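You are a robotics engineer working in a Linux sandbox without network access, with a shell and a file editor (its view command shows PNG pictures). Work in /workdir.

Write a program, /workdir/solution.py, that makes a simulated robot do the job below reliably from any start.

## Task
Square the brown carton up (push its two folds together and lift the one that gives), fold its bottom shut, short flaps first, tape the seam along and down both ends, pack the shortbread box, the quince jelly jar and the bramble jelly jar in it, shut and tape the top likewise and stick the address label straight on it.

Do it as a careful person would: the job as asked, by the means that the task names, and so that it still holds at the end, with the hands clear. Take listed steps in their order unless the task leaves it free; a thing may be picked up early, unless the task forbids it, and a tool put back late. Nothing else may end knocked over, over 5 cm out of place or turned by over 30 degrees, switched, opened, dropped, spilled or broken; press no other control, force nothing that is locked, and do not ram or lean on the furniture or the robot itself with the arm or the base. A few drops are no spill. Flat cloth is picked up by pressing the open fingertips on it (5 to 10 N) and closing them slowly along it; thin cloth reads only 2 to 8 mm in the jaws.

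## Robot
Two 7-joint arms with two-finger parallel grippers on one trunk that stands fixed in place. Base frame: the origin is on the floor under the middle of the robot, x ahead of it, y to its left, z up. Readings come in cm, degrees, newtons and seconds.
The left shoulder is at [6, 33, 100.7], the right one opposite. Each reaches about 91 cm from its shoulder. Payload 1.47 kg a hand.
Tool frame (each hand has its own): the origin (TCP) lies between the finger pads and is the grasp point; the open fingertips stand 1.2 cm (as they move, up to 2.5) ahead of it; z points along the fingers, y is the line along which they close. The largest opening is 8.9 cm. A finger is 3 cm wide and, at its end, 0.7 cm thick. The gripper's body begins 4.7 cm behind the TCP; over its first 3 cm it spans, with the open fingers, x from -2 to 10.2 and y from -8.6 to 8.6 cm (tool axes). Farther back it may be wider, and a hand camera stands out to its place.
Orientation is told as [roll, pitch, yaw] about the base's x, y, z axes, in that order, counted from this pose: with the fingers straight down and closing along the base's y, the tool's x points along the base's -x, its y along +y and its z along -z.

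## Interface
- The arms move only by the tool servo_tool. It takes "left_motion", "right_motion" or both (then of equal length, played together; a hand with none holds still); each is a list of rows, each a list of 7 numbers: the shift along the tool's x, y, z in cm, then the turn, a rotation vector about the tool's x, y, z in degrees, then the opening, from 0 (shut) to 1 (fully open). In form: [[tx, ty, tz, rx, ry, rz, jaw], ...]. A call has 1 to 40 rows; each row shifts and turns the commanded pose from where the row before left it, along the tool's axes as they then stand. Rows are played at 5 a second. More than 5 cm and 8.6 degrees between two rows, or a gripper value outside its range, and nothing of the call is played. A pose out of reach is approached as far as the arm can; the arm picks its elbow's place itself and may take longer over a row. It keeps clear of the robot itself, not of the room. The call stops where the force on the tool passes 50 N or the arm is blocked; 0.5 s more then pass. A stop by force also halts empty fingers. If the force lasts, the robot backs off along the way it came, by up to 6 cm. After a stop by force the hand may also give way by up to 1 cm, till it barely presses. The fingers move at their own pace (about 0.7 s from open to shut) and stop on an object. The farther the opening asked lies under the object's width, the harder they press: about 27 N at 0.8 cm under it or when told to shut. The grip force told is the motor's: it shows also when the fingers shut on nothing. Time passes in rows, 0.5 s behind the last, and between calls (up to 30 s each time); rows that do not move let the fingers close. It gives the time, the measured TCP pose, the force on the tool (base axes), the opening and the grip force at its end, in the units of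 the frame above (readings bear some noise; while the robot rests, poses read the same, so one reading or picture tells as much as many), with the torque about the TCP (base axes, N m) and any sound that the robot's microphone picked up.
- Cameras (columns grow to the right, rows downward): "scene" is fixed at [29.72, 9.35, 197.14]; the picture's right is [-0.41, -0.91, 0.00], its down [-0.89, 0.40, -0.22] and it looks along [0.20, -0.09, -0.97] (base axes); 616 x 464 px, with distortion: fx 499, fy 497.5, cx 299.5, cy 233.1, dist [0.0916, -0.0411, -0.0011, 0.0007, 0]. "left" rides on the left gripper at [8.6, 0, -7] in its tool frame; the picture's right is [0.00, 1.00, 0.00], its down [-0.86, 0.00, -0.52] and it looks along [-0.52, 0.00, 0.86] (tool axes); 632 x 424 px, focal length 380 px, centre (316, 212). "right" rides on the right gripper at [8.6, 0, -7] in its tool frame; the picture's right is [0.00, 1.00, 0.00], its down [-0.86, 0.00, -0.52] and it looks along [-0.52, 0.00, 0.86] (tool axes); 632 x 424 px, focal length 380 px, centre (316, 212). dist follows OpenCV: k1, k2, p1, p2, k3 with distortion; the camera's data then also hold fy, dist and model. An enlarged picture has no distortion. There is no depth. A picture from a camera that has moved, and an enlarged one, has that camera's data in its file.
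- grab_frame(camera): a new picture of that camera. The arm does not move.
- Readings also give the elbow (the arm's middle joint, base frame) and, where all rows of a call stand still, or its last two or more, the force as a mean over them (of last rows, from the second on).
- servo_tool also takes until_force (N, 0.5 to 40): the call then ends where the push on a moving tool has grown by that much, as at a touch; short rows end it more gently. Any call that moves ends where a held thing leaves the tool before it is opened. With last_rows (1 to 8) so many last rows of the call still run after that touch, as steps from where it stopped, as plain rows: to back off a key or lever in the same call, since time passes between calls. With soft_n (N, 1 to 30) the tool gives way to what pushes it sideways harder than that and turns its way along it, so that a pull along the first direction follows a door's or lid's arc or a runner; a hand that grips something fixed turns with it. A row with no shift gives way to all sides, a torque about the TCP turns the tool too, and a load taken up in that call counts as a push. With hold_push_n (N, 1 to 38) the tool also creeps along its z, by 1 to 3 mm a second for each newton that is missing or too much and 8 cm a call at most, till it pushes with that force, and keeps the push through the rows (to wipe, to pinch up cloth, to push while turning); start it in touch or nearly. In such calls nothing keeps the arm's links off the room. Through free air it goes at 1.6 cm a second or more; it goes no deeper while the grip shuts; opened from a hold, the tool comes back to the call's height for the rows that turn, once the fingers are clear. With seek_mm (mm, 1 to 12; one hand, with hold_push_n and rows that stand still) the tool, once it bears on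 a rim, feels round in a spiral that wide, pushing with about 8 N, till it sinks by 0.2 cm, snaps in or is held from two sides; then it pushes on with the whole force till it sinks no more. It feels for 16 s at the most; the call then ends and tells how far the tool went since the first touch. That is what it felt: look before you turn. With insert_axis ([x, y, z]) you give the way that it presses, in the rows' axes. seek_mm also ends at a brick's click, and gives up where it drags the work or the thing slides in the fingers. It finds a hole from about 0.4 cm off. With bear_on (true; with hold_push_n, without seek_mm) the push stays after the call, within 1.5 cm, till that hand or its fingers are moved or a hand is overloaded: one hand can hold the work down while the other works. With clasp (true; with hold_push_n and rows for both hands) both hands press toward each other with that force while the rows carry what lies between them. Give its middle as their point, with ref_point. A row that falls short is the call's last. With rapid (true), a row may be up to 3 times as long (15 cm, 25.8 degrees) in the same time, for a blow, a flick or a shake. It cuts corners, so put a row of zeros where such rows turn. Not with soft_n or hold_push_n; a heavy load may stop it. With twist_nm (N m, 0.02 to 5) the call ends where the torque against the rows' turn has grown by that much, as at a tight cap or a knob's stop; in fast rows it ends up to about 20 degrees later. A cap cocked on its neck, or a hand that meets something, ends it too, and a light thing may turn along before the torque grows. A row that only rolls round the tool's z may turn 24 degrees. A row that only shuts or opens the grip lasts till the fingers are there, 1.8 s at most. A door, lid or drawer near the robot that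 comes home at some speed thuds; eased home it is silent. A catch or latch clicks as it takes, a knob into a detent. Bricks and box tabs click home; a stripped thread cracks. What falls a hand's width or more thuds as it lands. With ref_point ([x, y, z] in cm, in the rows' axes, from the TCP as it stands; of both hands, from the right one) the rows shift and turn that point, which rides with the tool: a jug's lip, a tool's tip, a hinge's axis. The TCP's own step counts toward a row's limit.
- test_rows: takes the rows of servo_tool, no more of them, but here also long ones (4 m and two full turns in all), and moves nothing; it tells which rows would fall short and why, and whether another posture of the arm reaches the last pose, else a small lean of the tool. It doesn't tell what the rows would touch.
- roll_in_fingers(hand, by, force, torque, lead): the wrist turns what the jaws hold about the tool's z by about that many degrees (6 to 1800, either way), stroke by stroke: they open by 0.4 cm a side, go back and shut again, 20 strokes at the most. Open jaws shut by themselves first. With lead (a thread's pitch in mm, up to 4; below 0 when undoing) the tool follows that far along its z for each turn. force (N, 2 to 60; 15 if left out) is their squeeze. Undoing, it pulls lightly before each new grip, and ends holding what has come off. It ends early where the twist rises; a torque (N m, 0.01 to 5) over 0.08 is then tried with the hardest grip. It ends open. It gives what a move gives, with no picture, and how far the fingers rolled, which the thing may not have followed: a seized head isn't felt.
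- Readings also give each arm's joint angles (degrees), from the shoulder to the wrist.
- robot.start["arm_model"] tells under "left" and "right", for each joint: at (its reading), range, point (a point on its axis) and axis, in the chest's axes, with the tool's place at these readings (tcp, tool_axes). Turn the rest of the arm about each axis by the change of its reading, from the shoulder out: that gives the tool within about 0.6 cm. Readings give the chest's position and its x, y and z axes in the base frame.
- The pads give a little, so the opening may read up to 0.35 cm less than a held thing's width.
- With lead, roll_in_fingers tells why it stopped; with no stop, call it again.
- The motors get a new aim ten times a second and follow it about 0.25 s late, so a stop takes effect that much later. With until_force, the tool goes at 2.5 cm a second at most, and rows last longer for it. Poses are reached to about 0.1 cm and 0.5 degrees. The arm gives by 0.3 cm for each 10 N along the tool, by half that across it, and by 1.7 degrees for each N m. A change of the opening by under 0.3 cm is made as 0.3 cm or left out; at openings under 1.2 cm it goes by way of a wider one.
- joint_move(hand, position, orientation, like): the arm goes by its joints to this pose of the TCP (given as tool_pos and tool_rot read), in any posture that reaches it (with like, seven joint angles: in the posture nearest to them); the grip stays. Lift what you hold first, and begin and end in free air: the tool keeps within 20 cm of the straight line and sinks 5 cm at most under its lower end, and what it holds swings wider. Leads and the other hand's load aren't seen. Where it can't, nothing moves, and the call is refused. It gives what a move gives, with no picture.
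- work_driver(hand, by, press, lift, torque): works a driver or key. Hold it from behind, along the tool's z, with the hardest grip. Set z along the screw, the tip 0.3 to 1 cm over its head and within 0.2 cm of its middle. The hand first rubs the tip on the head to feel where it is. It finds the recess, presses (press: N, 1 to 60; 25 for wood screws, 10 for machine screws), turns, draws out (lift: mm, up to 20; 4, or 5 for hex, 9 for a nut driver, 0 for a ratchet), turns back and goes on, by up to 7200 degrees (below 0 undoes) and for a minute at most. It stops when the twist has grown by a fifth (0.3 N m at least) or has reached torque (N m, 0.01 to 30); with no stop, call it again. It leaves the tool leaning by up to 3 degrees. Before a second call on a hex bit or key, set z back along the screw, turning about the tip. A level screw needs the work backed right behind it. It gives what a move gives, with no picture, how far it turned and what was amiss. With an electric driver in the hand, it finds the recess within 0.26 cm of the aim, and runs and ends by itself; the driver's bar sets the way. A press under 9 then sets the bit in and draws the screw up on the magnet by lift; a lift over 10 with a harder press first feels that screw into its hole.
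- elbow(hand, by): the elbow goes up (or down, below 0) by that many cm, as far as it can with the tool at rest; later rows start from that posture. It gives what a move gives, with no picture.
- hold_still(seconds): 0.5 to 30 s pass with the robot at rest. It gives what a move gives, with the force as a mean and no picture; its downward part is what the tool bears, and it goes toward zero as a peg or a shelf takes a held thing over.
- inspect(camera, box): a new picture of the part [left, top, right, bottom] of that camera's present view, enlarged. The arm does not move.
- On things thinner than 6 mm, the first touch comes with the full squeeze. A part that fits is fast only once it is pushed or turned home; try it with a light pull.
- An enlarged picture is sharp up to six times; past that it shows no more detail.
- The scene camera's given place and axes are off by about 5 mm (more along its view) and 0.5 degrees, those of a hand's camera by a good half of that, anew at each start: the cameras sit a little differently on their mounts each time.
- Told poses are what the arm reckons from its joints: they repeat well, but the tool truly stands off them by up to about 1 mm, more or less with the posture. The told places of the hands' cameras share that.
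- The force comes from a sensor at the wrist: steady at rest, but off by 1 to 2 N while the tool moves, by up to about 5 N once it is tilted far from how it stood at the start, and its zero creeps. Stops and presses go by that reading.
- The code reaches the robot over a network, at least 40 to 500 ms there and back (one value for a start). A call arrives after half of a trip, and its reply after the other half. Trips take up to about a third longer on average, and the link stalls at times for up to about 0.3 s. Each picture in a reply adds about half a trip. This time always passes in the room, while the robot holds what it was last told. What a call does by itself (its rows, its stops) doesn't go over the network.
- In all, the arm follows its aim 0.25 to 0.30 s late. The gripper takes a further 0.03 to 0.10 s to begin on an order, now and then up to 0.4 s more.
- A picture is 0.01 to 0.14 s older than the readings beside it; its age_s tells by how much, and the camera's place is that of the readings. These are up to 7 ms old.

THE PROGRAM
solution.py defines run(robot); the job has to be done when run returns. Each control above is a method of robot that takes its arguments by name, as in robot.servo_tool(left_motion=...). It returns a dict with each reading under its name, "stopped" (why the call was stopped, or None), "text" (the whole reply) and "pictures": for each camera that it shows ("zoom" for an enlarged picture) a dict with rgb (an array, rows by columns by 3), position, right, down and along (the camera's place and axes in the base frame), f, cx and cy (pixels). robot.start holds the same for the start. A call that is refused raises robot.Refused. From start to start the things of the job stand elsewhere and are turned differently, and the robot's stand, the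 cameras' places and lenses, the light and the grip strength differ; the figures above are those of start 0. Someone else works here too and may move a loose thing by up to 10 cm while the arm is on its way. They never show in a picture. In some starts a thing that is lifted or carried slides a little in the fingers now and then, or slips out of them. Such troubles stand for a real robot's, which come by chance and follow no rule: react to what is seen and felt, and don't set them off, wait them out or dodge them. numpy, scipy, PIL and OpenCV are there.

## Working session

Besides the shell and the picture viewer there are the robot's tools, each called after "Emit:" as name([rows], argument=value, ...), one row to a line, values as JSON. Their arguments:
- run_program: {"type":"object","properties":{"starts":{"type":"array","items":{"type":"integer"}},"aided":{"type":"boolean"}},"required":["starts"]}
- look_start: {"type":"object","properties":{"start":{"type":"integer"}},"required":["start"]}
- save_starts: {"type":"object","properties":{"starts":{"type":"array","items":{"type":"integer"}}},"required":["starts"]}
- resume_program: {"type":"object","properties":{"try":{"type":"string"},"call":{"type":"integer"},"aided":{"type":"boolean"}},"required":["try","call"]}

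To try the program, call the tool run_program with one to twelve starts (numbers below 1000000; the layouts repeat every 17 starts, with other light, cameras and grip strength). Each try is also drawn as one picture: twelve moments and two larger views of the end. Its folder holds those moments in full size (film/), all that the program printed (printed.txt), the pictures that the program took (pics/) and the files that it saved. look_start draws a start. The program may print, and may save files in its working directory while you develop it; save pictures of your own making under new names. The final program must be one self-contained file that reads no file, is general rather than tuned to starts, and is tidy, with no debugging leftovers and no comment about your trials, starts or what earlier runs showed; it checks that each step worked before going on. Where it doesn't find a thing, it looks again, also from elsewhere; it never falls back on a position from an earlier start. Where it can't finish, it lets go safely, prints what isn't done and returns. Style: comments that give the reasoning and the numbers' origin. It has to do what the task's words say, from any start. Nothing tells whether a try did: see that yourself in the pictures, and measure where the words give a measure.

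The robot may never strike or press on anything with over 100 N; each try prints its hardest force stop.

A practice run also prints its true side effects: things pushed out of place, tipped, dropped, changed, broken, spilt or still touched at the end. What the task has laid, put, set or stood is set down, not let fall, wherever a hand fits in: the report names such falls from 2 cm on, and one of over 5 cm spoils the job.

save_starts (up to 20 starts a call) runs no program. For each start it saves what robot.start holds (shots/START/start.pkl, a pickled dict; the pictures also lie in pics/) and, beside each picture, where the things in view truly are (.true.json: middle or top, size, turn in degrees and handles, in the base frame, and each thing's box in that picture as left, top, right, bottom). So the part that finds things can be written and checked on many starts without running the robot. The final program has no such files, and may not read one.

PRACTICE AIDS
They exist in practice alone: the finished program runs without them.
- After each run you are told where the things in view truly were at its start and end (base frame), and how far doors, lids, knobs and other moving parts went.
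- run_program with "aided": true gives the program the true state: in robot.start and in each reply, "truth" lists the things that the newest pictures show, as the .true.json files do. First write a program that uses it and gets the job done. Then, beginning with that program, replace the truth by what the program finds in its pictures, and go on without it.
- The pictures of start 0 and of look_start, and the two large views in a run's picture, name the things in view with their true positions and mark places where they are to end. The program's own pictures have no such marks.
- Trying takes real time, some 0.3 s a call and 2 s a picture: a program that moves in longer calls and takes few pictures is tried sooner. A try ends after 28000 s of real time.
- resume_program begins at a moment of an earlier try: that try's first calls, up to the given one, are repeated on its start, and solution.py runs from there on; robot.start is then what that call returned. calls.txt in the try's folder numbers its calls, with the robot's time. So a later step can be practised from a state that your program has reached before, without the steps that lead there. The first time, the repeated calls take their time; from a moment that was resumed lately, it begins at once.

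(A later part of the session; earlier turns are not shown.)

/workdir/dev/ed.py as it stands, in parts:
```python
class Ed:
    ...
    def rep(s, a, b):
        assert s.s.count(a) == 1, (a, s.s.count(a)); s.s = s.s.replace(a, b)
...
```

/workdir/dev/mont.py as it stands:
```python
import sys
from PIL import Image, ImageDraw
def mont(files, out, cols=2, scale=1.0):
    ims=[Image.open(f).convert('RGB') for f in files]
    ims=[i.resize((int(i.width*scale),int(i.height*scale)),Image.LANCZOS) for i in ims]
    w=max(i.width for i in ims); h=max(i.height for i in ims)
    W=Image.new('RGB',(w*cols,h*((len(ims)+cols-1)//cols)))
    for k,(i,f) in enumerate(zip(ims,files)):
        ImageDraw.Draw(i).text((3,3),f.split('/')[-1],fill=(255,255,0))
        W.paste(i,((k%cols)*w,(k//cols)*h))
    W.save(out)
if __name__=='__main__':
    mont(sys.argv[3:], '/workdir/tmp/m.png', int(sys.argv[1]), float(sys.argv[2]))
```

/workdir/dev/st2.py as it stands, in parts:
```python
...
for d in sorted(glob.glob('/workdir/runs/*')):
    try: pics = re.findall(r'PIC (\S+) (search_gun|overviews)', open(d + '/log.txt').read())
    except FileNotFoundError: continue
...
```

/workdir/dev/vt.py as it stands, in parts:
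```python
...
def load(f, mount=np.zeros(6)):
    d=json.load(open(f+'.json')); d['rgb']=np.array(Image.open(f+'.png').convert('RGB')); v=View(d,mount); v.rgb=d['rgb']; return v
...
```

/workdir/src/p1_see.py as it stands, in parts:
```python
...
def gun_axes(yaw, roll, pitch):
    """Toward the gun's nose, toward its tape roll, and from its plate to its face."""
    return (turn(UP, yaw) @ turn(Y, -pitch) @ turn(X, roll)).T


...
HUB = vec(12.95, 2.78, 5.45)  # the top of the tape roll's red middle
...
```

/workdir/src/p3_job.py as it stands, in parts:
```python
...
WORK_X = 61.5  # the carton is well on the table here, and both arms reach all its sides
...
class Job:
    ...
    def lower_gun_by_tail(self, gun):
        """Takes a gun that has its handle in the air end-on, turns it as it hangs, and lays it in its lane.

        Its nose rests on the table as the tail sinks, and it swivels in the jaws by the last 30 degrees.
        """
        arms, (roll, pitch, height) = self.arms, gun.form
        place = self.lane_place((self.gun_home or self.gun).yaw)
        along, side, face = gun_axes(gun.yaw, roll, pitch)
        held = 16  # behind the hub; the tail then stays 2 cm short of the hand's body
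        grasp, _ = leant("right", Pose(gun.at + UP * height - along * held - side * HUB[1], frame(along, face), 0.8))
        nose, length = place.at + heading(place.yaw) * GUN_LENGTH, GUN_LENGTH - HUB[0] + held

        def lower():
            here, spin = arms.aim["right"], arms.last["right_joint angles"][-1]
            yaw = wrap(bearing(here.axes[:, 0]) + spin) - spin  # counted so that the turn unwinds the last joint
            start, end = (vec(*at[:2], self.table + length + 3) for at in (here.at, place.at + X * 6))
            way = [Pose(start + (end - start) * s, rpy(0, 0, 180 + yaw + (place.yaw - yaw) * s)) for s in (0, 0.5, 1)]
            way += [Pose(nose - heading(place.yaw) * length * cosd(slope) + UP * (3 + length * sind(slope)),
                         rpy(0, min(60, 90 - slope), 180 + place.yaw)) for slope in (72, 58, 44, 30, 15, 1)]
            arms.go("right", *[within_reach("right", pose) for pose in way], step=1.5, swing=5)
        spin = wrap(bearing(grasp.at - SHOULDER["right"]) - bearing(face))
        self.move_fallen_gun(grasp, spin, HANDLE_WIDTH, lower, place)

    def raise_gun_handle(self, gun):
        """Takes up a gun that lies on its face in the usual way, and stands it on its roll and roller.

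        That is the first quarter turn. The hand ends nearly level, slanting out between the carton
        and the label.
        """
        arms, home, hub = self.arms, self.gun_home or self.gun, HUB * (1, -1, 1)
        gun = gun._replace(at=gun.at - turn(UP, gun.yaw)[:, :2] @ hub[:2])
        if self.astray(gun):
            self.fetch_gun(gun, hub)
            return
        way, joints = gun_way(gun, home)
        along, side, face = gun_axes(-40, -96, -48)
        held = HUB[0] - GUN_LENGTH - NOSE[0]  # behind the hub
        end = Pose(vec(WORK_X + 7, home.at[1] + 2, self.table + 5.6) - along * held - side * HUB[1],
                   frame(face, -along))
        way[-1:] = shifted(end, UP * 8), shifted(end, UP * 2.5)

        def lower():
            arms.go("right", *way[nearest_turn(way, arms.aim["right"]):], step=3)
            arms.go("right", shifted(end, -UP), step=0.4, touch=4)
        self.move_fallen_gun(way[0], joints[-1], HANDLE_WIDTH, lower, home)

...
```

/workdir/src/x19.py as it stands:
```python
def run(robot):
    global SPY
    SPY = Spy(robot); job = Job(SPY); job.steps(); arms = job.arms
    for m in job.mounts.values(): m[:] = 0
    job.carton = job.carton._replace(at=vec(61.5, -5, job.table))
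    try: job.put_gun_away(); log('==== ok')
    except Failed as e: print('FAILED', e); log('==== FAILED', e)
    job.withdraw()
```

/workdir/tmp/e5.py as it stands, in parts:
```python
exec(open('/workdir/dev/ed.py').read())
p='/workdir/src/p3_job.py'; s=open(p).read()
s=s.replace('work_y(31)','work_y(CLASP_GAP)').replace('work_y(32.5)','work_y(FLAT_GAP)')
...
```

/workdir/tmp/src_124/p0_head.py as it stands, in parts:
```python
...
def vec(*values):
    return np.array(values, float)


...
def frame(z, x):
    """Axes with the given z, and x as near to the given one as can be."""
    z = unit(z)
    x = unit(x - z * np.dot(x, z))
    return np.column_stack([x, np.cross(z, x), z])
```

```bash
cd /workdir && src/gl2 126 | head -110
```

```text
605 [1160] find_gun:1534 R 61.8,-36.5,97.1 F -0,1,-0 w0.0 j 6,17,-11,95,4,68,170
606 [1162] find_gun:1534 R 61.8,-36.5,97.1 F -0,0,0 w8.9 j 6,17,-11,95,4,68,170
   FIT red lv5.0 [] -> [61.97, -41.86] -29.9 [] m0.00
   FIT gun lv3.2 [180.0, 4.0, 3.0] -> [64.18, -44.82] 68.9 [169.5, 2.4, 2.7] m0.61
617 [1189] fetch_gun:1696 R 64.2,-43.7,102.0 F -0,1,0 w8.9 j 18,34,-49,71,33,90,58
618 [1190] fetch_gun:1696 R 64.1,-43.7,102.0 F -0,0,0 w4.9 j 18,34,-49,72,33,90,58
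619 [1198] fetch_gun:1697 R 64.2,-43.8,83.1 F -0,0,0 w4.9 j 19,42,-43,91,41,66,49
620 [1199] fetch_gun:1698 R 64.2,-43.8,82.6 F -0,0,0 w4.9 j 19,43,-43,91,42,66,48
621 [1200] fetch_gun:1698 R 64.2,-43.8,82.3 F -1,1,5 w4.9 j 19,43,-43,91,42,65,48
622 [1201] fetch_gun:1698 R 64.3,-43.8,82.3 F -4,2,13 w5.0 j 19,43,-43,90,42,65,49
623 [1209] fetch_gun:1699 R 74.2,-37.6,81.7 F -1,-1,3 w5.0 j 25,57,-48,75,52,61,120
624 [1212] fetch_gun:1700 R 74.2,-37.6,101.5 F -0,1,0 w4.9 j 20,48,-53,55,44,84,129
625 [1214] find_gun:1534 R 59.0,-36.5,97.1 F -0,0,0 w4.9 j 14,12,-20,102,4,66,169
626 [1216] find_gun:1534 R 59.0,-36.5,97.1 F -0,1,0 w8.9 j 14,12,-20,102,4,66,169
   FIT red lv5.0 [] -> [59.17, -43.82] 46.9 [] m0.21
   FIT gun lv3.2 [180.0, 4.0, 3.0] -> [70.26, -35.64] 47.8 [176.9, 0.9, 2.8] m0.59
637 [1242] fetch_gun:1696 R 69.6,-34.5,101.9 F -0,1,0 w8.9 j 16,48,-49,48,42,100,57
638 [1244] fetch_gun:1696 R 69.6,-34.5,102.0 F 0,1,0 w4.9 j 16,48,-48,48,42,100,57
639 [1252] fetch_gun:1697 R 69.9,-34.6,83.0 F -0,1,0 w4.9 j 24,54,-46,73,47,75,48
640 [1253] fetch_gun:1698 R 70.0,-34.6,82.6 F 0,1,1 w4.9 j 24,54,-46,73,47,75,48
641 [1254] fetch_gun:1698 R 70.1,-34.6,82.3 F 0,2,5 w4.9 j 24,54,-46,73,47,74,48
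642 [1255] fetch_gun:1698 R 70.1,-34.5,82.3 F -2,2,12 w5.0 j 24,55,-46,73,47,74,48
643 [1256] fetch_gun:1698 R 70.1,-34.6,82.3 F -2,3,13 w5.0 j 24,54,-46,73,47,74,48
644 [1258] fetch_gun:1699 R 70.2,-40.2,82.1 F 1,1,2 w4.9 j 18,56,-46,72,48,74,52 stopped in row 8 (right hand): the held thing left the tool
645 [1264] fetch_gun:1699 L 55.0,30.9,105.9 F -0,-0,-0 w8.9 j -3,2,5,99,0,78,2 R 73.8,-37.5,81.8 F -2,-1,7 w5.0 j 22,58,-48,70,53,69,87
646 [1266] fetch_gun:1700 R 73.0,-37.1,101.3 F -0,0,0 w4.9 j 16,50,-51,49,46,92,97
647 [1269] find_gun:1534 R 58.9,-36.5,97.0 F 0,0,0 w4.9 j 14,12,-20,102,4,66,169
648 [1271] find_gun:1534 R 59.0,-36.4,97.0 F 0,0,0 w8.9 j 14,12,-20,102,4,66,169
   FIT red lv5.0 [] -> [62.02, -36.84] 17.2 [] m0.22
   FIT gun lv3.2 [180.0, 4.0, 3.0] -> [75.54, -35.04] 16.9 [179.9, -2.6, 3.1] m0.46
   FIT gun lv3.2 [180.0, 4.0, 3.0] -> [75.23, -35.04] 18.2 [181.8, 3.1, 3.2] m0.61
659 [1298] move_fallen_gun:1659 R 64.7,-35.5,99.1 F -0,1,0 w8.9 j -0,23,-3,83,1,74,158
660 [1300] move_fallen_gun:1659 R 64.7,-35.5,99.2 F -0,1,0 w5.4 j 0,23,-3,83,1,74,158
661 [1302] move_fallen_gun:1660 R 64.7,-35.7,87.1 F 0,0,-0 w5.4 j 1,28,-4,96,2,56,158
662 [1306] move_fallen_gun:1661 R 64.8,-35.7,77.0 F 0,0,0 w5.4 j -0,37,-2,99,2,44,158
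663 [1308] move_fallen_gun:1662 R 64.8,-35.7,77.1 F 0,-0,1 w2.2 j -0,37,-2,99,2,44,158
664 [1317] lower:1644 R 67.9,-31.9,98.7 F -0,0,-4 w2.2 j 44,33,-52,134,-11,-56,30
665 [1320] lower:1644 R 65.1,-31.1,91.4 F -0,0,-4 w2.2 j -12,59,-15,90,-72,-89,-8
666 [1322] lower:1645 R 65.1,-31.1,89.0 F -0,1,-2 w2.2 j -21,61,-3,90,-79,-82,-13 stopped in row 8 (right hand) TOUCH
667 [1324] put_back:1655 R 65.1,-31.1,89.0 F -0,0,0 w7.2 j -21,61,-3,89,-79,-82,-13
668 [1326] put_back:1657 R 60.9,-36.8,89.4 F -0,1,0 w7.2 j -35,59,5,94,-91,-82,-14
669 [1328] put_back:1658 R 61.0,-36.8,105.4 F -0,0,0 w7.2 j -35,39,5,95,-92,-82,4
670 [1332] find_gun:1534 R 61.4,-36.4,97.2 F 0,0,0 w7.2 j 2,16,-7,95,2,68,171
671 [1333] find_gun:1534 R 61.4,-36.4,97.1 F 0,0,-0 w8.8 j 2,16,-7,95,2,68,171
   FIT red lv5.0 [] -> [62.53, -23.64] 26.9 [] m0.10
   FIT gun lv5.6 [-90.0, -48.0, 6.0] -> [69.61, -33.27] -35.7 [-83.0, -47.4, 5.4] m0.67
   FIT gun lv5.6 [-90.0, -48.0, 6.0] -> [68.41, -34.12] -37.0 [-94.4, -48.5, 6.1] m0.43
682 [1361] move_fallen_gun:1659 R 61.7,-28.8,116.0 F 0,1,-0 w8.8 j -6,-5,20,104,-36,58,-30
683 [1362] move_fallen_gun:1659 R 61.7,-28.8,116.0 F 0,0,0 w7.2 j -6,-5,20,104,-36,58,-30
684 [1364] move_fallen_gun:1660 R 56.5,-24.8,101.5 F -0,0,0 w7.2 j -5,-8,24,128,-47,44,-8
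685 [1368] move_fallen_gun:1661 R 61.9,-28.8,93.9 F 0,0,0 w7.2 j -8,7,20,124,-63,36,2
686 [1370] move_fallen_gun:1662 R 61.9,-28.8,93.9 F -0,0,0 w2.2 j -8,6,20,124,-63,36,2
687 [1374] lower:1621 R 65.0,-34.1,104.6 F -0,0,0 w0.0 j -17,24,22,74,-8,83,-16 stopped in row 18 (right hand): the held thing left the tool
!!  Dropped the right hand lost what it held ['lower:1621', 'go:596', 'move:573', 'note:537']
689 [1380] find_gun:1534 R 61.4,-36.4,97.0 F 0,0,-0 w0.0 j 6,16,-11,96,3,68,170
690 [1382] find_gun:1534 R 61.4,-36.4,97.1 F -0,0,-0 w8.9 j 6,16,-11,96,3,68,170
   FIT red lv5.0 [] -> [65.5, -23.5] 11.5 [] m0.00
   FIT gun lv5.3 [-90.0, 22.0, 5.0] -> [58.14, -20.65] -67.8 [-90.7, 19.7, 5.4] m0.40
   FIT gun lv5.3 [-90.0, 0.0, 5.0] -> [58.08, -20.5] -67.2 [-91.4, 18.3, 5.3] m0.40
   FIT gun lv5.3 [-90.0, 22.0, 5.0] -> [58.21, -20.81] -67.6 [-89.7, 19.6, 5.6] m0.48
   FIT gun lv5.3 [-90.0, 0.0, 5.0] -> [58.56, -20.71] -67.2 [-85.7, 19.8, 5.6] m0.50
701 [1410] move_fallen_gun:1659 R 58.5,-20.7,104.0 F 0,0,-0 w8.9 j 6,12,8,90,-2,78,-99
702 [1411] move_fallen_gun:1660 R 58.6,-20.7,92.2 F -0,0,0 w8.9 j 6,16,8,105,-2,60,-98
703 [1416] move_fallen_gun:1661 R 58.6,-20.8,82.0 F -0,1,-0 w8.9 j 9,24,5,111,-3,45,-98
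704 [1417] move_fallen_gun:1662 R 58.6,-20.8,82.2 F -0,0,2 w5.8 j 9,24,5,111,-3,45,-98
705 [1423] lower:1595 R 65.5,-41.3,84.9 F 0,0,-4 w5.8 j 19,28,-20,110,-46,38,13
706 [1426] lower:1596 R 65.5,-41.4,82.0 F -0,0,-4 w5.8 j 20,31,-22,110,-46,34,16 stopped in row 10 (right hand) TOUCH
707 [1427] put_back:1655 R 65.5,-41.3,82.1 F -0,2,-0 w7.1 j 20,31,-22,110,-46,34,16
708 [1430] put_back:1657 R 63.7,-37.3,87.6 F -0,0,-0 w7.1 j 24,22,-20,112,-44,43,14
709 [1431] put_back:1658 R 63.7,-37.3,103.7 F -0,0,-0 w7.1 j 25,11,-18,102,-38,62,-0
710 [1433] find_gun:1534 R 73.0,-32.6,97.2 F 0,1,0 w7.1 j -0,45,1,50,-1,84,-4
711 [1434] find_gun:1534 R 73.0,-32.7,97.1 F -0,1,-0 w8.9 j -0,45,1,50,-1,84,-4
   FIT red lv5.0 [] -> [76.75, -32.62] -180.5 [] m0.92
714 [1439] find_gun:1534 R 73.0,-32.7,97.1 F -0,0,-0 w8.9 j 0,45,0,51,-0,84,1
   FIT red lv5.0 [] -> [76.8, -32.6] -180.6 [] m0.93
716 [1441] pick_gun:1711 R 74.0,-32.5,84.0 F -0,0,-0 w5.3 j 0,50,0,63,-0,66,1
717 [1445] pick_gun:1712 R 74.0,-32.5,77.0 F -0,0,-0 w5.3 j 0,56,0,66,-0,59,1
718 [1446] pick_gun:1713 R 74.0,-32.5,77.1 F -1,1,1 w2.2 j 0,55,0,66,-0,58,1
   HANDLE [0.98, -2.28, 8.7] [-6.7, 1.7, 0.2, 2.7, -0.0, 0.2]
720 [1452] pick_gun:1719 R 70.1,-31.6,98.2 F -0,0,-4 w2.2 j 2,17,-2,130,-2,-30,1
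   HANDLE [1.79, -2.44, 8.7] [-6.7, 1.7, 0.2, 2.7, 0.0, 0.2]
722 [1461] return_gun:1760 R 65.6,-36.3,78.1 F -0,0,-5 w2.2 j 39,57,-57,90,50,65,144
723 [1463] return_gun:1761 R 65.5,-36.1,77.1 F -0,1,-3 w2.2 j 40,56,-56,93,53,61,142 stopped in row 6 (right hand) TOUCH
724 [1464] return_gun:1763 R 65.5,-36.1,77.1 F -0,1,-0 w5.3 j 40,56,-56,93,53,61,142
725 [1466] return_gun:1764 R 65.5,-36.0,99.1 F -0,0,-0 w5.3 j 41,42,-68,78,38,85,151
726 [1470] return_gun:1765 R 55.0,-31.0,106.0 F -0,0,-0 w5.3 j 8,2,-6,99,0,79,2
727 [1474] find_gun:1534 R 61.5,-36.4,97.1 F 0,1,-0 w5.3 j 4,16,-9,96,3,68,170
728 [1476] find_gun:1534 R 61.4,-36.3,97.1 F -0,0,-0 w8.9 j 4,16,-9,96,3,68,170
   FIT red lv5.0 [] -> [62.95, -36.49] 4.6 [] m1.00
==== ok
```

```bash
cd /workdir && python - <<'EOF'
import json, glob
for p in sorted(glob.glob('runs/126_start235/v*.json')):
    t = {x['name']: x for x in json.load(open(p))['truth'] or []}
    g, l, c = t.get('red tape gun'), t.get('address label'), t.get('brown carton')
    print(p[-15:-5], g and (g['centre'], g['handles'], g['yaw'], g['tilt']), '| L', l and (l['centre'], l['yaw']), '| C', c and (c['centre'], c['yaw']))
EOF
D=runs/126_start235; python dev/mont.py 3 0.8 $(ls $D/v67[4-9]*.png $D/v68[0-1]*.png $D/v69[3-9]*.png | head -6)
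```

```text
v607_right ([61.5, -47.9, 76.7], [[56.7, -56.1, 76.1]], 70.0, 176) | L ([73.0, -49.1, 81.5], -88.0) | C ([66.9, -2.1, 78.7], -63.0)
v609_right ([61.5, -47.9, 76.7], [[56.7, -56.1, 76.1]], 70.0, 176) | L ([73.0, -49.1, 81.5], -88.0) | C ([66.9, -2.1, 78.7], -63.0)
v612_right ([61.5, -47.9, 76.7], [[56.7, -56.1, 76.1]], 70.0, 176) | L ([73.0, -49.1, 81.5], -88.0) | C ([66.9, -2.1, 78.7], -63.0)
v615_right ([61.5, -47.9, 76.7], [[56.7, -56.1, 76.1]], 70.0, 176) | L ([73.0, -49.1, 81.5], -88.0) | C ([66.9, -2.1, 78.7], -63.0)
v627_right ([66.8, -37.7, 76.7], [[59.3, -43.5, 76.1]], 48.0, 176) | L ([73.0, -49.1, 81.5], -88.0) | C ([66.9, -2.1, 78.7], -63.0)
v629_right ([66.8, -37.7, 76.7], [[59.3, -43.5, 76.1]], 48.0, 176) | L ([73.0, -49.1, 81.5], -88.0) | C ([66.9, -2.1, 78.7], -63.0)
v632_right ([66.8, -37.7, 76.7], [[59.3, -43.5, 76.1]], 48.0, 176) | L ([73.0, -49.1, 81.5], -88.0) | C ([66.9, -2.1, 78.7], -63.0)
v635_right ([66.8, -37.7, 76.7], [[59.3, -43.5, 76.1]], 48.0, 176) | L ([73.0, -49.1, 81.5], -88.0) | C ([66.9, -2.1, 78.7], -63.0)
v649_right ([71.4, -35.4, 76.7], [[62.0, -36.6, 76.1]], 17.0, 176) | L ([73.0, -49.2, 81.5], -88.0) | C ([66.9, -2.1, 78.7], -63.0)
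v651_right None | L ([73.0, -49.2, 81.5], -88.0) | C ([66.9, -2.1, 78.7], -63.0)
v654_right ([71.4, -35.4, 76.7], [[62.0, -36.6, 76.1]], 17.0, 176) | L ([73.0, -49.2, 81.5], -88.0) | C ([66.9, -2.1, 78.7], -63.0)
v657_right ([71.4, -35.4, 76.7], [[62.0, -36.6, 76.1]], 17.0, 176) | L ([73.0, -49.2, 81.5], -88.0) | C ([66.9, -2.1, 78.7], -63.0)
v672_right ([67.4, -33.0, 82.7], [[63.5, -30.0, 90.8]], -38.0, 90) | L ([73.0, -49.2, 81.5], -88.0) | C ([66.9, -2.1, 78.7], -63.0)
v674_right ([67.4, -33.0, 82.7], [[63.5, -30.0, 90.8]], -38.0, 90) | L ([73.0, -49.2, 81.5], -88.0) | C ([66.9, -2.1, 78.7], -63.0)
v677_right ([67.4, -33.0, 82.7], [[63.5, -30.0, 90.8]], -38.0, 90) | L ([73.0, -49.2, 81.5], -88.0) | C ([66.9, -2.1, 78.7], -63.0)
v680_right ([67.4, -33.0, 82.7], [[63.5, -30.0, 90.8]], -38.0, 90) | L ([73.0, -49.2, 81.5], -88.0) | C ([66.9, -2.1, 78.7], -63.0)
v691_right ([56.6, -17.7, 78.9], [[53.1, -9.0, 77.2]], -68.0, 90) | L ([73.0, -49.2, 81.5], -88.0) | C ([66.9, -2.1, 78.7], -63.0)
v693_right ([56.6, -17.7, 78.9], [[53.1, -9.0, 77.2]], -68.0, 90) | L ([73.0, -49.2, 81.5], -88.0) | C ([66.9, -2.1, 78.7], -63.0)
v696_right ([56.6, -17.7, 78.9], [[53.1, -9.0, 77.2]], -68.0, 90) | L ([73.0, -49.2, 81.5], -88.0) | C ([66.9, -2.1, 78.7], -63.0)
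v699_right ([56.6, -17.7, 78.9], [[53.1, -9.0, 77.2]], -68.0, 90) | L ([73.0, -49.2, 81.5], -88.0) | C ([66.9, -2.1, 78.7], -63.0)
v712_right ([67.3, -34.2, 76.9], [[76.7, -32.6, 76.9]], 179.0, 0) | L ([73.7, -49.6, 81.5], -86.0) | C ([73.3, 1.4, 78.7], -48.0)
v715_right ([67.3, -34.2, 76.9], [[76.7, -32.6, 76.9]], 179.0, 0) | L ([73.7, -49.6, 81.5], -86.0) | C ([73.3, 1.4, 78.7], -48.0)
v719_right ([67.3, -34.2, 76.9], [[76.7, -32.5, 76.9]], 180.0, 0) | L ([73.7, -49.6, 81.5], -86.0) | C ([73.3, 1.4, 78.7], -48.0)
v721_right ([67.2, -33.4, 92.2], [[71.5, -31.6, 100.5]], -178.0, 63) | L ([73.7, -49.6, 81.5], -86.0) | C ([73.3, 1.4, 78.7], -48.0)
v729_right ([71.8, -33.8, 76.9], [[62.7, -36.3, 76.9]], 5.0, 0) | L ([73.7, -49.6, 81.5], -86.0) | C ([73.3, 1.4, 78.7], -48.0)
```

View /workdir/tmp/m.png

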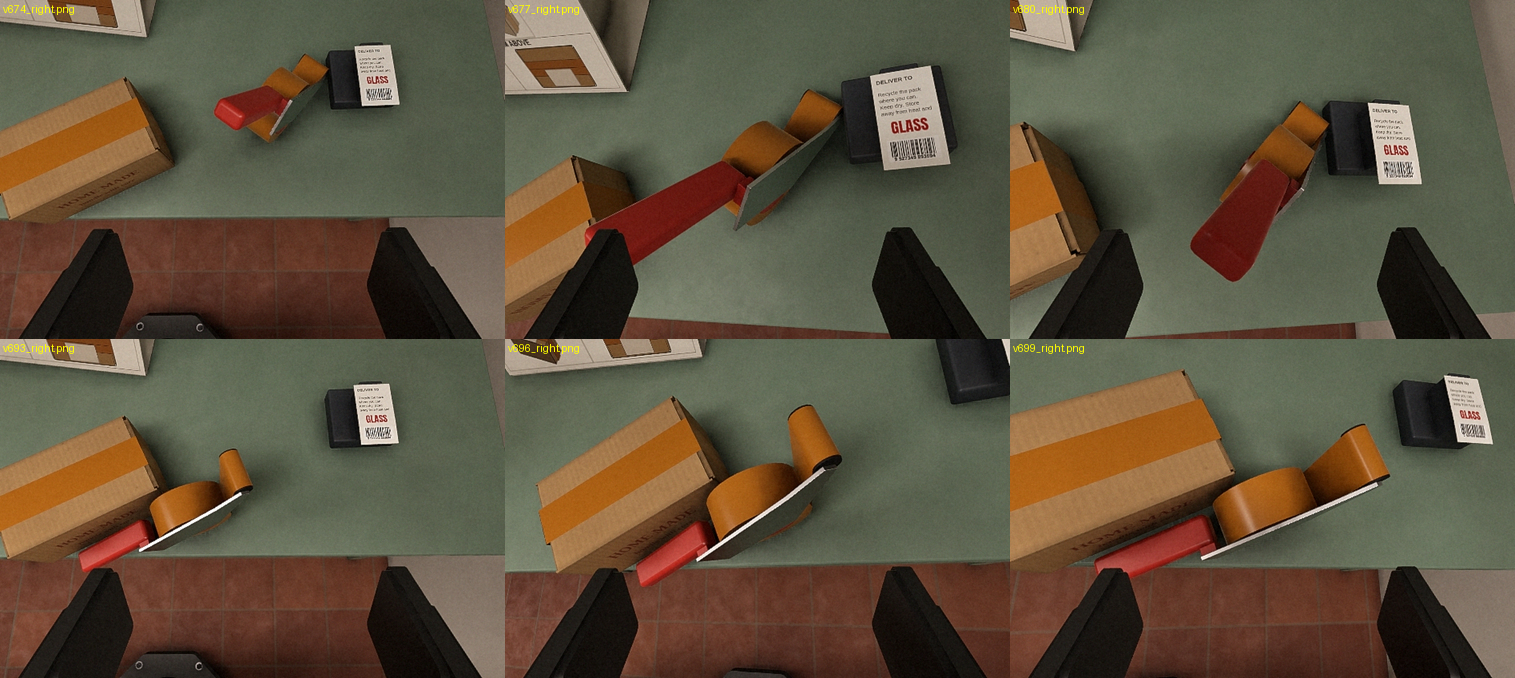

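```bash
cd /workdir && python - <<'EOF'
exec(open('/workdir/dev/ed.py').read())
with Ed('p3_job.py') as rep:
    rep("gun_axes(-40, -96, -48)", "gun_axes(-32, -96, -48)")
    rep("vec(WORK_X + 7, home.at[1] + 2, self.table + 5.6) - along * held - side * HUB[1],\n                   frame(face, -along))",
        "vec(WORK_X + 7, home.at[1] + 3.5, self.table + 5.6) - along * held - side * HUB[1],\n                   frame(face, -along))")
    rep("held = 16  # behind the hub; the tail then stays 2 cm short of the hand's body", "held = 15  # behind the hub; the tail then stays 1 cm short of the hand's body")
EOF
(echo "CASES = [('u', 70, 1, 5), ('u', 72, 2, -20), ('u', 69, 3, 25)]"; cat src/x17.py) > tmp/x17a.py; for s in 212 214 216 217; do src/sm 116:$s 2>/dev/null | head -3; done; src/sm 116 | cut -c1-200 | head -30; src/mk from=116:214:3 ../tmp/x17a.py
```

```text
212 (L8) 665 calls {'park': 4, 'place_flat': 1} | s3@197 the tape gun sits askew in the fingers [held_gun:1624]; s3@253 out of reach; s3 snap; s6@529 out of reach; s6 snap
213 (L9) 634 calls {'park': 2, 'place_flat': 1} | s3@218 out of reach; s3 snap; s6@495 out of reach; s6 snap
214 (L10) 647 calls {'park': 2, 'place_flat': 1} | s3@217 out of reach; s3 snap; s6@500 out of reach; s6 snap
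215 (L11) 708 calls {'park': 2, 'place_flat': 1} | s3@218 out of reach; s3 snap; s6@495 out of reach; s6 snap; s6@517 thud; s6@517 the right hand lost what it held [note:519]; s6@537 out of reach; s6@
216 (L12) 645 calls {'park': 4, 'place_flat': 1} | s3@234 out of reach; s3 snap; s6@510 out of reach; s6 snap
217 (L13) 663 calls {'park': 4, 'place_flat': 1} | s3@237 out of reach; s3 snap; s6@522 out of reach; s6 snap
218 (L14) 676 calls {'park': 4, 'place_flat': 1} | s0@26 the fingers missed the quince jelly jar [take:1106]; s3@254 out of reach; s3 snap; s6@536 out of reach; s6 snap
219 (L15) 660 calls {'park': 2, 'place_flat': 1} | s0@26 the fingers missed the quince jelly jar [take:1106]; s3@233 out of reach; s3 snap; s6@516 out of reach; s6 snap
220 (L16) 659 calls {'park': 4, 'place_flat': 1} | s3@235 out of reach; s3 snap; s6@515 out of reach; s6 snap; s7@581 REFUSED
221 (L0) 656 calls {'park': 2, 'place_flat': 1} | s3@215 out of reach; s3 snap; s4@343 the fingers missed the quince jelly jar [take:1106]; s6@515 out of reach; s6 snap
222 (L1) 621 calls {'park': 2, 'place_flat': 1} | s3@219 out of reach; s3 snap; s6@495 out of reach; s6 snap; s6@518 thud; s6@518 the right hand lost what it held [note:519]; s6@543 what was to be pre
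223 (L2) 676 calls {'park': 4, 'place_flat': 1} | s3@240 out of reach; s3 snap; s4@367 the left hand lost what it held [note:519]; s6@539 out of reach; s6 snap+rip+snap+rip; s6 snap
116_start214 call 155
```

```bash
cd /workdir && for f in runs/*/log.txt; do grep -H -E "right hand\): the held thing left|^[0-9]+ .* R .*held thing left" $f | grep -E "w0\.[0-9]|thud" | grep -E "gun|roll|run_tape|bear|lower|return" | sed 's/runs\///; s/\/log.txt//; s/: the held thing left.*//' | cut -c1-190; done | tail -40
```

```text
068_start2:248 [543] pick_gun:1245 R 65.3,-26.0,95.1 F 0,0,-1 w0.0 j -4,26,14,86,-7,69,-174 stopped in row 10 (right hand)
071_start2:255 [542] pick_gun:1264 R 61.4,-26.5,89.0 F -1,0,-0 w0.0 j 4,69,11,22,-8,124,-176 right hand out of reach, approached as far as the arm can: row 10 (row 10: joint 7 at its end (1 
074_start2:187 [403] pick_gun:1276 R 65.9,-22.6,106.2 F 0,0,0 w0.0 j -39,32,56,136,0,-65,-26 stopped in row 2 (right hand)
075_start2:186 [402] pick_gun:1275 R 69.6,-20.9,98.3 F 0,0,0 w0.0 j -27,26,48,128,21,-37,-32 stopped in row 11 (right hand)
084_start28:204 [532] pick_gun:1425 R 69.8,-13.6,95.8 F -0,0,0 w0.0 j -0,21,15,107,60,25,-87 stopped in row 29 (right hand)
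089_start34:350 [766] return_gun:1493 R 60.9,-16.0,95.3 F -1,2,-0 w0.0 j -4,52,13,50,26,108,-127 stopped in row 32 (right hand)
090_start112:179 [418] pick_gun:1467 R 70.3,-9.1,95.1 F -1,-0,0 w0.0 j 16,23,5,105,56,16,-71 stopped in row 30 (right hand)
090_start5:548 [1281] pick_gun:1467 R 66.1,-50.7,106.3 F -0,1,0 w0.0 j 32,34,-55,132,2,-62,26 heard: thud stopped in row 5 (right hand)
105_start117:480 [1071] pick_gun:1539 R 69.7,-9.2,98.5 F 0,-0,-0 w0.0 j -16,31,50,118,33,-31,-47 stopped in row 37 (right hand)
109_start126:256 [558] return_gun:1592 R 62.3,-5.8,96.7 F -0,0,1 w0.0 j -29,76,87,67,-25,84,-82 stopped in row 33 (right hand)
109_start126:353 [803] return_gun:1592 R 62.6,-5.6,96.7 F -0,-0,-0 w0.0 j 2,43,10,68,44,88,-114 stopped in row 21 (right hand)
109_start126:398 [911] return_gun:1592 R 64.7,-4.9,97.4 F -0,-0,0 w0.0 j 3,29,9,91,60,63,-110 stopped in row 17 (right hand)
111_start34:172 [487] pick_gun:1551 R 61.8,-23.9,88.0 F -1,1,-0 w0.0 j 1,54,12,51,-2,105,-165 stopped in row 7 (right hand)
116_start215:517 [1198] return_gun:1654 R 66.0,-22.6,99.4 F 1,-1,0 w0.0 j -26,38,41,134,-3,-72,-23 heard: thud stopped in row 8 (right hand)
116_start222:518 [1202] return_gun:1654 R 66.0,-17.7,100.2 F 1,-1,-1 w0.0 j -26,41,46,132,-5,-71,-27 heard: thud stopped in row 7 (right hand)
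126_start235:687 [1374] lower:1621 R 65.0,-34.1,104.6 F -0,0,0 w0.0 j -17,24,22,74,-8,83,-16 stopped in row 18 (right hand)
```

Emit:
resume_program(try="116_start214", call=155, aided=true)

```text
start 214: the program ran to its end; ended at 1069 s after 228 calls; force stops 0; side effects: none; picture: runs/127_start214/film.png
truly, at the start (base frame, cm): brown carton middle [69.6, 13.1, 74.2], turned -93.0 degrees; shortbread box middle [74.4, 40.1, 76.2], turned 44.0 degrees; brown carton inside top [65.7, 13.2, 80.3], turned -93.0 degrees; quince jelly jar middle [71.7, 29.5, 77.0], turned 78.0 degrees; bramble jelly jar middle [59.6, 46.8, 77.0], turned 139.0 degrees; address label middle [72.6, -37.1, 81.5], turned -77.0 degrees; brown carton back bottom flap middle [61.4, 1.4, 75.0], turned to 0.0 degrees (shut 90.0, open 0.0); brown carton back wall middle [69.1, 1.1, 75.0], turned to 178.0 degrees (shut 90.0, open 0.0); brown carton front bottom flap middle [62.0, 13.4, 74.2], turned to 0.0 degrees (shut 90.0, open 0.0); red tape gun middle [71.9, -18.8, 76.9], turned 5.0 degrees; brown carton left bottom flap middle [62.6, 17.9, 74.8], turned to 0.0 degrees (shut 90.0, open 0.0); brown carton back top flap middle [76.7, 0.7, 75.0], turned to 0.0 degrees (shut 90.0, open 0.0); brown carton left wall middle [69.8, 17.6, 74.8], turned to 2.0 degrees (shut 90.0, open 0.0)
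truly, at the end (base frame, cm): brown carton middle [54.5, 8.5, 84.6], turned -89.0 degrees; shortbread box middle [74.4, 40.1, 76.2], turned 44.0 degrees; quince jelly jar middle [68.1, 49.4, 77.0], turned 78.0 degrees; bramble jelly jar middle [59.6, 46.8, 77.0], turned 139.0 degrees; address label middle [72.6, -37.1, 81.5], turned -77.0 degrees; brown carton left bottom flap middle [60.6, 16.1, 89.0], turned to 86.8 degrees (shut 90.0, open 0.0); brown carton left wall middle [60.6, 19.2, 84.6], turned to 88.9 degrees (shut 90.0, open 0.0); brown carton front bottom flap middle [56.8, 8.6, 91.3], turned to 47.9 degrees (shut 90.0, open 0.0); brown carton left top flap middle [60.6, 19.2, 77.4], turned to 0.0 degrees (shut 90.0, open 0.0); brown carton back wall middle [66.9, 8.4, 84.6], turned to 91.1 degrees (shut 90.0, open 0.0); label stand middle [75.2, -36.5, 77.7], turned -77.0 degrees; red tape gun middle [69.5, -18.9, 76.9], turned 4.0 degrees; brown carton front top flap middle [54.6, 8.5, 77.0], turned to 1.3 degrees (shut 90.0, open 0.0); brown carton back top flap middle [66.9, 8.4, 77.0], turned to -0.1 degrees (shut 90.0, open 0.0); brown carton right top flap middle [60.8, -2.2, 77.4], turned to -0.0 degrees (shut 90.0, open 0.0)
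truly, parts that move: brown carton back bottom flap turns from 90 (shut) to 0 (open) degrees: 0 at the start, 0 to 91.5 on the way, 51.9 at the end; brown carton back wall turns from 90 (shut) to 0 (open) degrees: 178 at the start, 45 to 178 on the way, 91.1 at the end; brown carton front bottom flap turns from 90 (shut) to 0 (open) degrees: 0 at the start, 0 to 90.5 on the way, 47.9 at the end; brown carton left bottom flap turns from 90 (shut) to 0 (open) degrees: 0 at the start, 0 to 114 on the way, 86.8 at the end; brown carton back top flap turns from 90 (shut) to 0 (open) degrees: 0 at the start, -4.6 to 3.1 on the way, -0.1 at the end; brown carton left wall turns from 90 (shut) to 0 (open) degrees: 2 at the start, 2 to 135 on the way, 88.9 at the end; brown carton left top flap turns from 90 (shut) to 0 (open) degrees: 0 at the start, 0 to 0 on the way, 0 at the end; brown carton front top flap turns from 90 (shut) to 0 (open) degrees: 0 at the start, -1.5 to 5.3 on the way, 1.3 at the end
```

```bash
cd /workdir && for s in 215 222 214; do grep -B7 -A1 -E "return_gun:1654" runs/116_start$s/log.txt | tail -9 | cut -c1-150; echo; done; src/gl2 127 | grep -E "====|!!|stopped|short|thud|FIT gun|out of reach" | cut -c1-170
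```

```text
587 [1356] pick_gun:1606 R 59.9,-28.5,77.1 F -0,-1,-0 w5.4 j 25,32,-22,111,18,40,164
588 [1358] pick_gun:1607 R 59.9,-28.5,77.1 F 0,0,-0 w2.2 j 25,32,-22,111,18,40,164
589 PIC v589_right see_handle:1632
   HANDLE [1.87, -2.35, 8.7] None
590 [1366] pick_gun:1613 R 69.9,-20.5,98.3 F 1,-0,-3 w2.2 j 32,21,-28,127,-20,-31,23
591 PIC v591_right see_handle:1632
   HANDLE [-1.21, -2.1, 8.7] None
592 [1376] return_gun:1654 R 65.7,-25.9,78.3 F 1,0,-1 w2.2 j -42,74,77,87,-72,80,-143
593 [1378] return_gun:1655 R 65.7,-26.2,77.3 F -1,-0,-0 w2.2 j -44,74,77,90,-74,77,-142 stopped in row 6 (right hand): the force on the tool changed b

512 [1184] run_tape:1768 R 48.1,24.7,98.4 F 1,-1,-5 w2.2 j 43,54,35,96,32,-71,-82
513 [1185] run_tape:1768 R 49.0,23.5,99.3 F -0,1,-5 w2.2 j 39,52,37,99,30,-70,-76 heard: snap
514 [1188] run_tape:1772 R 44.0,30.6,93.0 F 1,-1,-5 w2.2 j 59,66,25,77,37,-71,-103
515 [1193] run_tape:1775 L 52.0,56.1,112.1 F -0,-0,1 w8.9 j -39,-6,8,105,12,65,-35
516 [1197] run_tape:1776 R 56.8,12.6,115.1 F 1,-1,-5 w2.2 j 8,26,52,113,30,-48,-52
517 [1199] return_gun:1651 R 66.0,-17.8,115.9 F 0,-1,-5 w2.2 j -40,13,57,132,-1,-49,-10
518 [1202] return_gun:1654 R 66.0,-17.7,100.2 F 1,-1,-1 w0.0 j -26,41,46,132,-5,-71,-27 heard: thud stopped in row 7 (right hand): the held thing left
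!!  Dropped the right hand lost what it held ['return_gun:1654', 'go:578', 'move:555', 'note:519']
519 [1203] withdraw:886 L 55.0,31.1,106.0 F 0,0,0 w8.9 j -1,2,4,99,-0,79,2

518 [1273] run_tape:1768 R 47.5,25.9,97.1 F 0,2,-4 w2.2 j 44,58,33,94,26,-73,-84
519 [1274] run_tape:1768 R 48.3,24.6,98.0 F -0,1,-4 w2.2 j 40,56,37,97,24,-73,-81 heard: snap
520 [1277] run_tape:1772 R 44.3,30.4,92.7 F 1,1,-3 w2.2 j 56,67,28,80,30,-72,-101
521 [1282] run_tape:1775 L 52.0,56.0,112.0 F 0,1,0 w8.9 j -38,-7,7,105,12,65,-34
522 [1286] run_tape:1776 R 56.8,12.7,114.8 F 1,1,-4 w2.2 j 6,30,54,113,25,-53,-51
523 [1289] return_gun:1651 R 65.9,-17.8,116.2 F 1,1,-4 w2.2 j -44,13,61,132,-1,-48,-11
524 [1299] return_gun:1654 R 58.2,-18.5,91.4 F 0,1,-4 w2.2 j 8,52,3,50,11,113,-157
525 [1302] return_gun:1654 R 65.6,-20.9,78.4 F 0,1,-4 w2.2 j 11,40,0,90,-0,52,-172
526 [1304] return_gun:1655 R 65.5,-21.1,77.2 F 0,1,-2 w2.2 j 8,40,4,93,-3,47,-171 stopped in row 6 (right hand): the force on the tool changed by as m

==== make u [70, 1, 5]
167 [412] W:2205 R 66.0,-23.4,88.9 F -0,-0,-3 w2.2 j -42,71,51,128,-25,-72,-3 stopped in row 7 (right hand) TOUCH
==== case u [70, 1, 5]
   FIT gun lv3.2 [180.0, 4.0, 3.0] -> [69.81, -22.59] 7.2 [184.6, -4.1, 3.1] m0.79
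   FIT gun lv3.2 [180.0, 4.0, 3.0] -> [69.86, -22.49] 5.9 [184.5, 3.7, 3.2] m0.59
202 [520] lower:1645 R 64.6,-15.0,89.0 F 0,0,-3 w2.2 j -30,65,29,95,-91,-58,-20 stopped in row 9 (right hand) TOUCH
   FIT gun lv5.6 [-90.0, -48.0, 6.0] -> [67.99, -18.05] -34.1 [-90.5, -48.9, 5.6] m0.50
==== ok [-2.2 -0.1  0. ] -1
==== make u [72, 2, -20]
243 [639] W:2205 R 66.1,-23.3,88.8 F -0,1,-4 w2.2 j -40,69,49,128,-25,-73,-0 stopped in row 8 (right hand) TOUCH
==== case u [72, 2, -20]
   FIT gun lv3.2 [180.0, 4.0, 3.0] -> [70.94, -21.27] -19.1 [183.3, 4.7, 3.2] m0.77
   FIT gun lv3.2 [180.0, 4.0, 3.0] -> [70.98, -21.17] -18.7 [185.6, 4.3, 3.2] m0.67
278 [749] lower:1645 R 64.6,-15.0,89.0 F 0,1,-3 w2.2 j -31,66,31,94,-93,-57,-20 stopped in row 9 (right hand) TOUCH
   FIT gun lv5.6 [-90.0, -48.0, 6.0] -> [67.97, -18.06] -33.7 [-92.1, -49.1, 5.7] m0.49
==== ok [-2.1  0.   0. ] -1
==== make u [69, 3, 25]
319 [870] W:2205 R 66.1,-23.1,88.8 F 0,1,-3 w2.2 j -39,68,48,128,-25,-74,1 stopped in row 7 (right hand) TOUCH
==== case u [69, 3, 25]
   FIT gun lv3.2 [180.0, 4.0, 3.0] -> [69.91, -20.69] 25.2 [177.5, -2.6, 3.0] m0.75
   FIT gun lv3.2 [180.0, 4.0, 3.0] -> [69.9, -20.33] 25.6 [182.8, 2.7, 3.0] m0.57
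354 [981] lower:1645 R 64.7,-15.1,89.0 F 1,1,-2 w2.2 j 3,61,-12,93,-66,-84,-13 stopped in row 8 (right hand) TOUCH
   FIT gun lv5.6 [-90.0, -48.0, 6.0] -> [68.0, -18.17] -33.4 [-92.1, -48.9, 5.6] m0.47
==== ok [-2.4  0.   0. ] -1
```

```bash
cd /workdir && src/mk from=114:201:7 x19.py; awk '$1>=600 && $1<=642' runs/124_start235/calls.txt | awk '{printf "%s:%s:%s  ", $1,$2,substr($4,1,5)} END{print ""}'; awk '$1>=745' runs/124_start235/calls.txt | awk '{printf "%s:%s:%s  ", $1,$2,substr($4,1,5)} END{print ""}'; P=runs/124_start235/pics; python dev/mont.py 4 0.55 $P/666_right.png $P/687_right.png $P/820_right.png $P/840_right.png
```

```text
114_start201 call 604
600:1331.5:servo  601:1331.6:grab_  602:1335.9:joint  603:1336.1:grab_  604:1338.0:joint  605:1344.3:joint  606:1344.5:grab_  607:1346.7:joint  608:1349.0:joint  609:1349.2:grab_  610:1351.5:joint  611:1358.4:joint  612:1359.9:servo  613:1362.2:servo  614:1364.4:servo  615:1366.0:servo  616:1367.1:servo  617:1370.0:servo  618:1371.9:joint  619:1376.0:joint  620:1377.5:servo  621:1377.7:grab_  622:1382.0:joint  623:1382.2:grab_  624:1384.3:joint  625:1389.9:joint  626:1390.0:grab_  627:1392.2:joint  628:1394.5:joint  629:1394.7:grab_  630:1397.0:joint  631:1403.4:joint  632:1404.9:servo  633:1407.2:servo  634:1409.9:servo  635:1410.8:servo  636:1411.8:servo  637:1414.7:servo  638:1416.5:joint  639:1418.7:joint  640:1418.9:grab_  641:1421.9:joint  642:1424.0:joint  
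745:1606.3:grab_  746:1609.4:joint  747:1613.5:joint  748:1613.7:grab_  749:1616.4:joint  750:1621.2:joint  751:1621.4:grab_  752:1625.6:joint  753:1625.8:grab_  754:1627.9:joint  755:1634.0:joint  756:1634.2:grab_  757:1637.2:joint  758:1639.4:joint  759:1639.6:grab_  760:1641.9:joint  761:1650.1:joint  762:1651.6:servo  763:1653.8:servo  764:1656.0:servo  765:1656.9:servo  766:1657.8:servo  767:1660.7:servo  768:1662.6:joint  769:1666.7:joint  770:1668.2:servo  771:1668.4:grab_  772:1672.9:joint  773:1673.1:grab_  774:1675.0:joint  775:1681.1:joint  776:1681.3:grab_  777:1683.5:joint  778:1685.7:joint  779:1685.9:grab_  780:1688.4:joint  781:1695.7:joint  782:1697.2:servo  783:1698.8:servo  784:1700.8:servo  785:1701.8:servo  786:1703.4:servo  787:1706.5:servo  788:1708.4:joint  789:1712.5:joint  790:1714.0:servo  791:1714.2:grab_  792:1718.5:joint  793:1718.7:grab_  794:1720.7:joint  795:1725.7:joint  796:1725.8:grab_  797:1728.0:joint  798:1730.3:joint  799:1730.4:grab_  800:1732.8:joint  801:1739.3:joint  802:1740.8:servo  803:1742.3:servo  804:1744.3:servo  805:1745.8:servo  806:1746.7:servo  807:1749.6:servo  808:1751.5:joint  809:1755.6:joint  810:1757.1:servo  811:1757.3:grab_  812:1761.7:joint  813:1761.9:grab_  814:1763.8:joint  815:1770.6:joint  816:1770.8:grab_  817:1773.0:joint  818:1776.0:joint  819:1776.2:grab_  820:1779.3:joint  821:1785.8:joint  822:1787.3:servo  823:1788.9:servo  824:1791.1:servo  825:1792.0:servo  826:1792.9:servo  827:1795.8:servo  828:1797.7:joint  
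```

View /workdir/tmp/m.png

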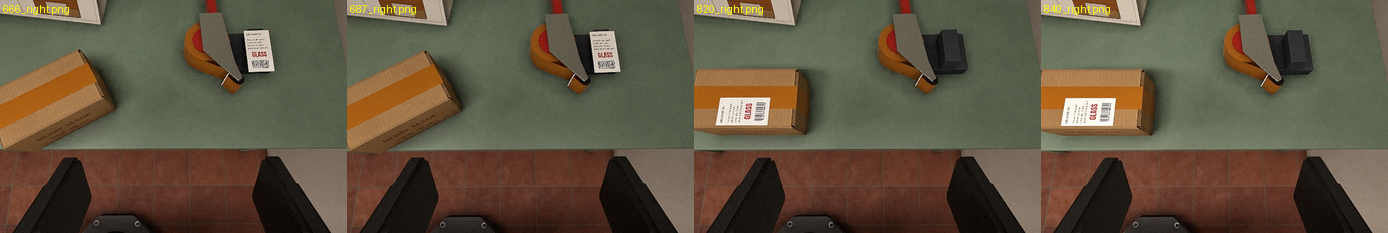

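Emit:
resume_program(try="124_start235", call=598, aided=true)

```text
start 235: the program ran to its end; ended at 1447 s after 44 calls; force stops 0; side effects: none; picture: runs/128_start235/film.png
truly, at the start (base frame, cm): brown carton middle [62.9, -3.2, 74.2], turned -96.0 degrees; shortbread box middle [78.1, 17.1, 76.2], turned 78.0 degrees; brown carton inside top [59.0, -2.8, 80.3], turned -96.0 degrees; quince jelly jar middle [58.7, 18.5, 77.0], turned -88.0 degrees; bramble jelly jar middle [56.5, 30.4, 77.0], turned 97.0 degrees; address label middle [73.0, -49.1, 81.5], turned -88.0 degrees; brown carton back bottom flap middle [54.0, -14.3, 75.0], turned to 0.0 degrees (shut 90.0, open 0.0); brown carton back wall middle [61.6, -15.1, 75.0], turned to 178.0 degrees (shut 90.0, open 0.0); brown carton front bottom flap middle [55.3, -2.3, 74.2], turned to 0.0 degrees (shut 90.0, open 0.0); brown carton left bottom flap middle [56.2, 2.1, 74.8], turned to 0.0 degrees (shut 90.0, open 0.0); brown carton left wall middle [63.4, 1.3, 74.8], turned to 2.0 degrees (shut 90.0, open 0.0); brown carton back top flap middle [69.2, -16.0, 75.0], turned to 0.0 degrees (shut 90.0, open 0.0); brown carton front top flap middle [70.5, -4.0, 74.2], turned to 0.0 degrees (shut 90.0, open 0.0); brown carton left top flap middle [70.6, 0.5, 74.8], turned to 0.0 degrees (shut 90.0, open 0.0); red tape gun middle [71.9, -33.8, 76.9], turned 5.0 degrees
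truly, at the end (base frame, cm): brown carton middle [67.2, -1.0, 78.7], turned -61.0 degrees; address label middle [82.7, -65.5, 74.0], turned -32.0 degrees; brown carton right top flap middle [65.5, -10.6, 82.9], turned to 89.9 degrees (shut 90.0, open 0.0); brown carton back top flap middle [59.1, -5.5, 83.3], turned to 90.3 degrees (shut 90.0, open 0.0); brown carton right wall middle [66.9, -13.3, 78.7], turned to 89.8 degrees (shut 90.0, open 0.0); red tape gun middle [71.6, -33.8, 76.9], turned 5.0 degrees; brown carton back wall middle [56.4, -7.0, 78.7], turned to 90.2 degrees (shut 90.0, open 0.0); brown carton left top flap middle [58.1, 2.7, 82.9], turned to 89.9 degrees (shut 90.0, open 0.0); brown carton left wall middle [56.6, 5.4, 78.7], turned to 89.8 degrees (shut 90.0, open 0.0); brown carton front top flap middle [64.5, -2.4, 83.3], turned to 90.3 degrees (shut 90.0, open 0.0); brown carton right bottom flap middle [65.5, -10.6, 74.5], turned to 89.6 degrees (shut 90.0, open 0.0); label stand middle [75.7, -49.1, 77.7], turned -88.0 degrees
truly, parts that move: brown carton back bottom flap turns from 90 (shut) to 0 (open) degrees: 0 at the start, 0 to 0 on the way, 0 at the end; brown carton back wall turns from 90 (shut) to 0 (open) degrees: 178 at the start, 90.2 to 178 on the way, 90.2 at the end; brown carton front bottom flap turns from 90 (shut) to 0 (open) degrees: 0 at the start, 0 to 0 on the way, 0 at the end; brown carton left bottom flap turns from 90 (shut) to 0 (open) degrees: 0 at the start, 0 to 0 on the way, 0 at the end; brown carton left wall turns from 90 (shut) to 0 (open) degrees: 2 at the start, 2 to 89.8 on the way, 89.8 at the end; brown carton back top flap turns from 90 (shut) to 0 (open) degrees: 0 at the start, 0 to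 90.3 on the way, 90.3 at the end; brown carton front top flap turns from 90 (shut) to 0 (open) degrees: 0 at the start, 0 to 90.3 on the way, 90.3 at the end; brown carton left top flap turns from 90 (shut) to 0 (open) degrees: 0 at the start, 0 to 89.9 on the way, 89.9 at the end
```

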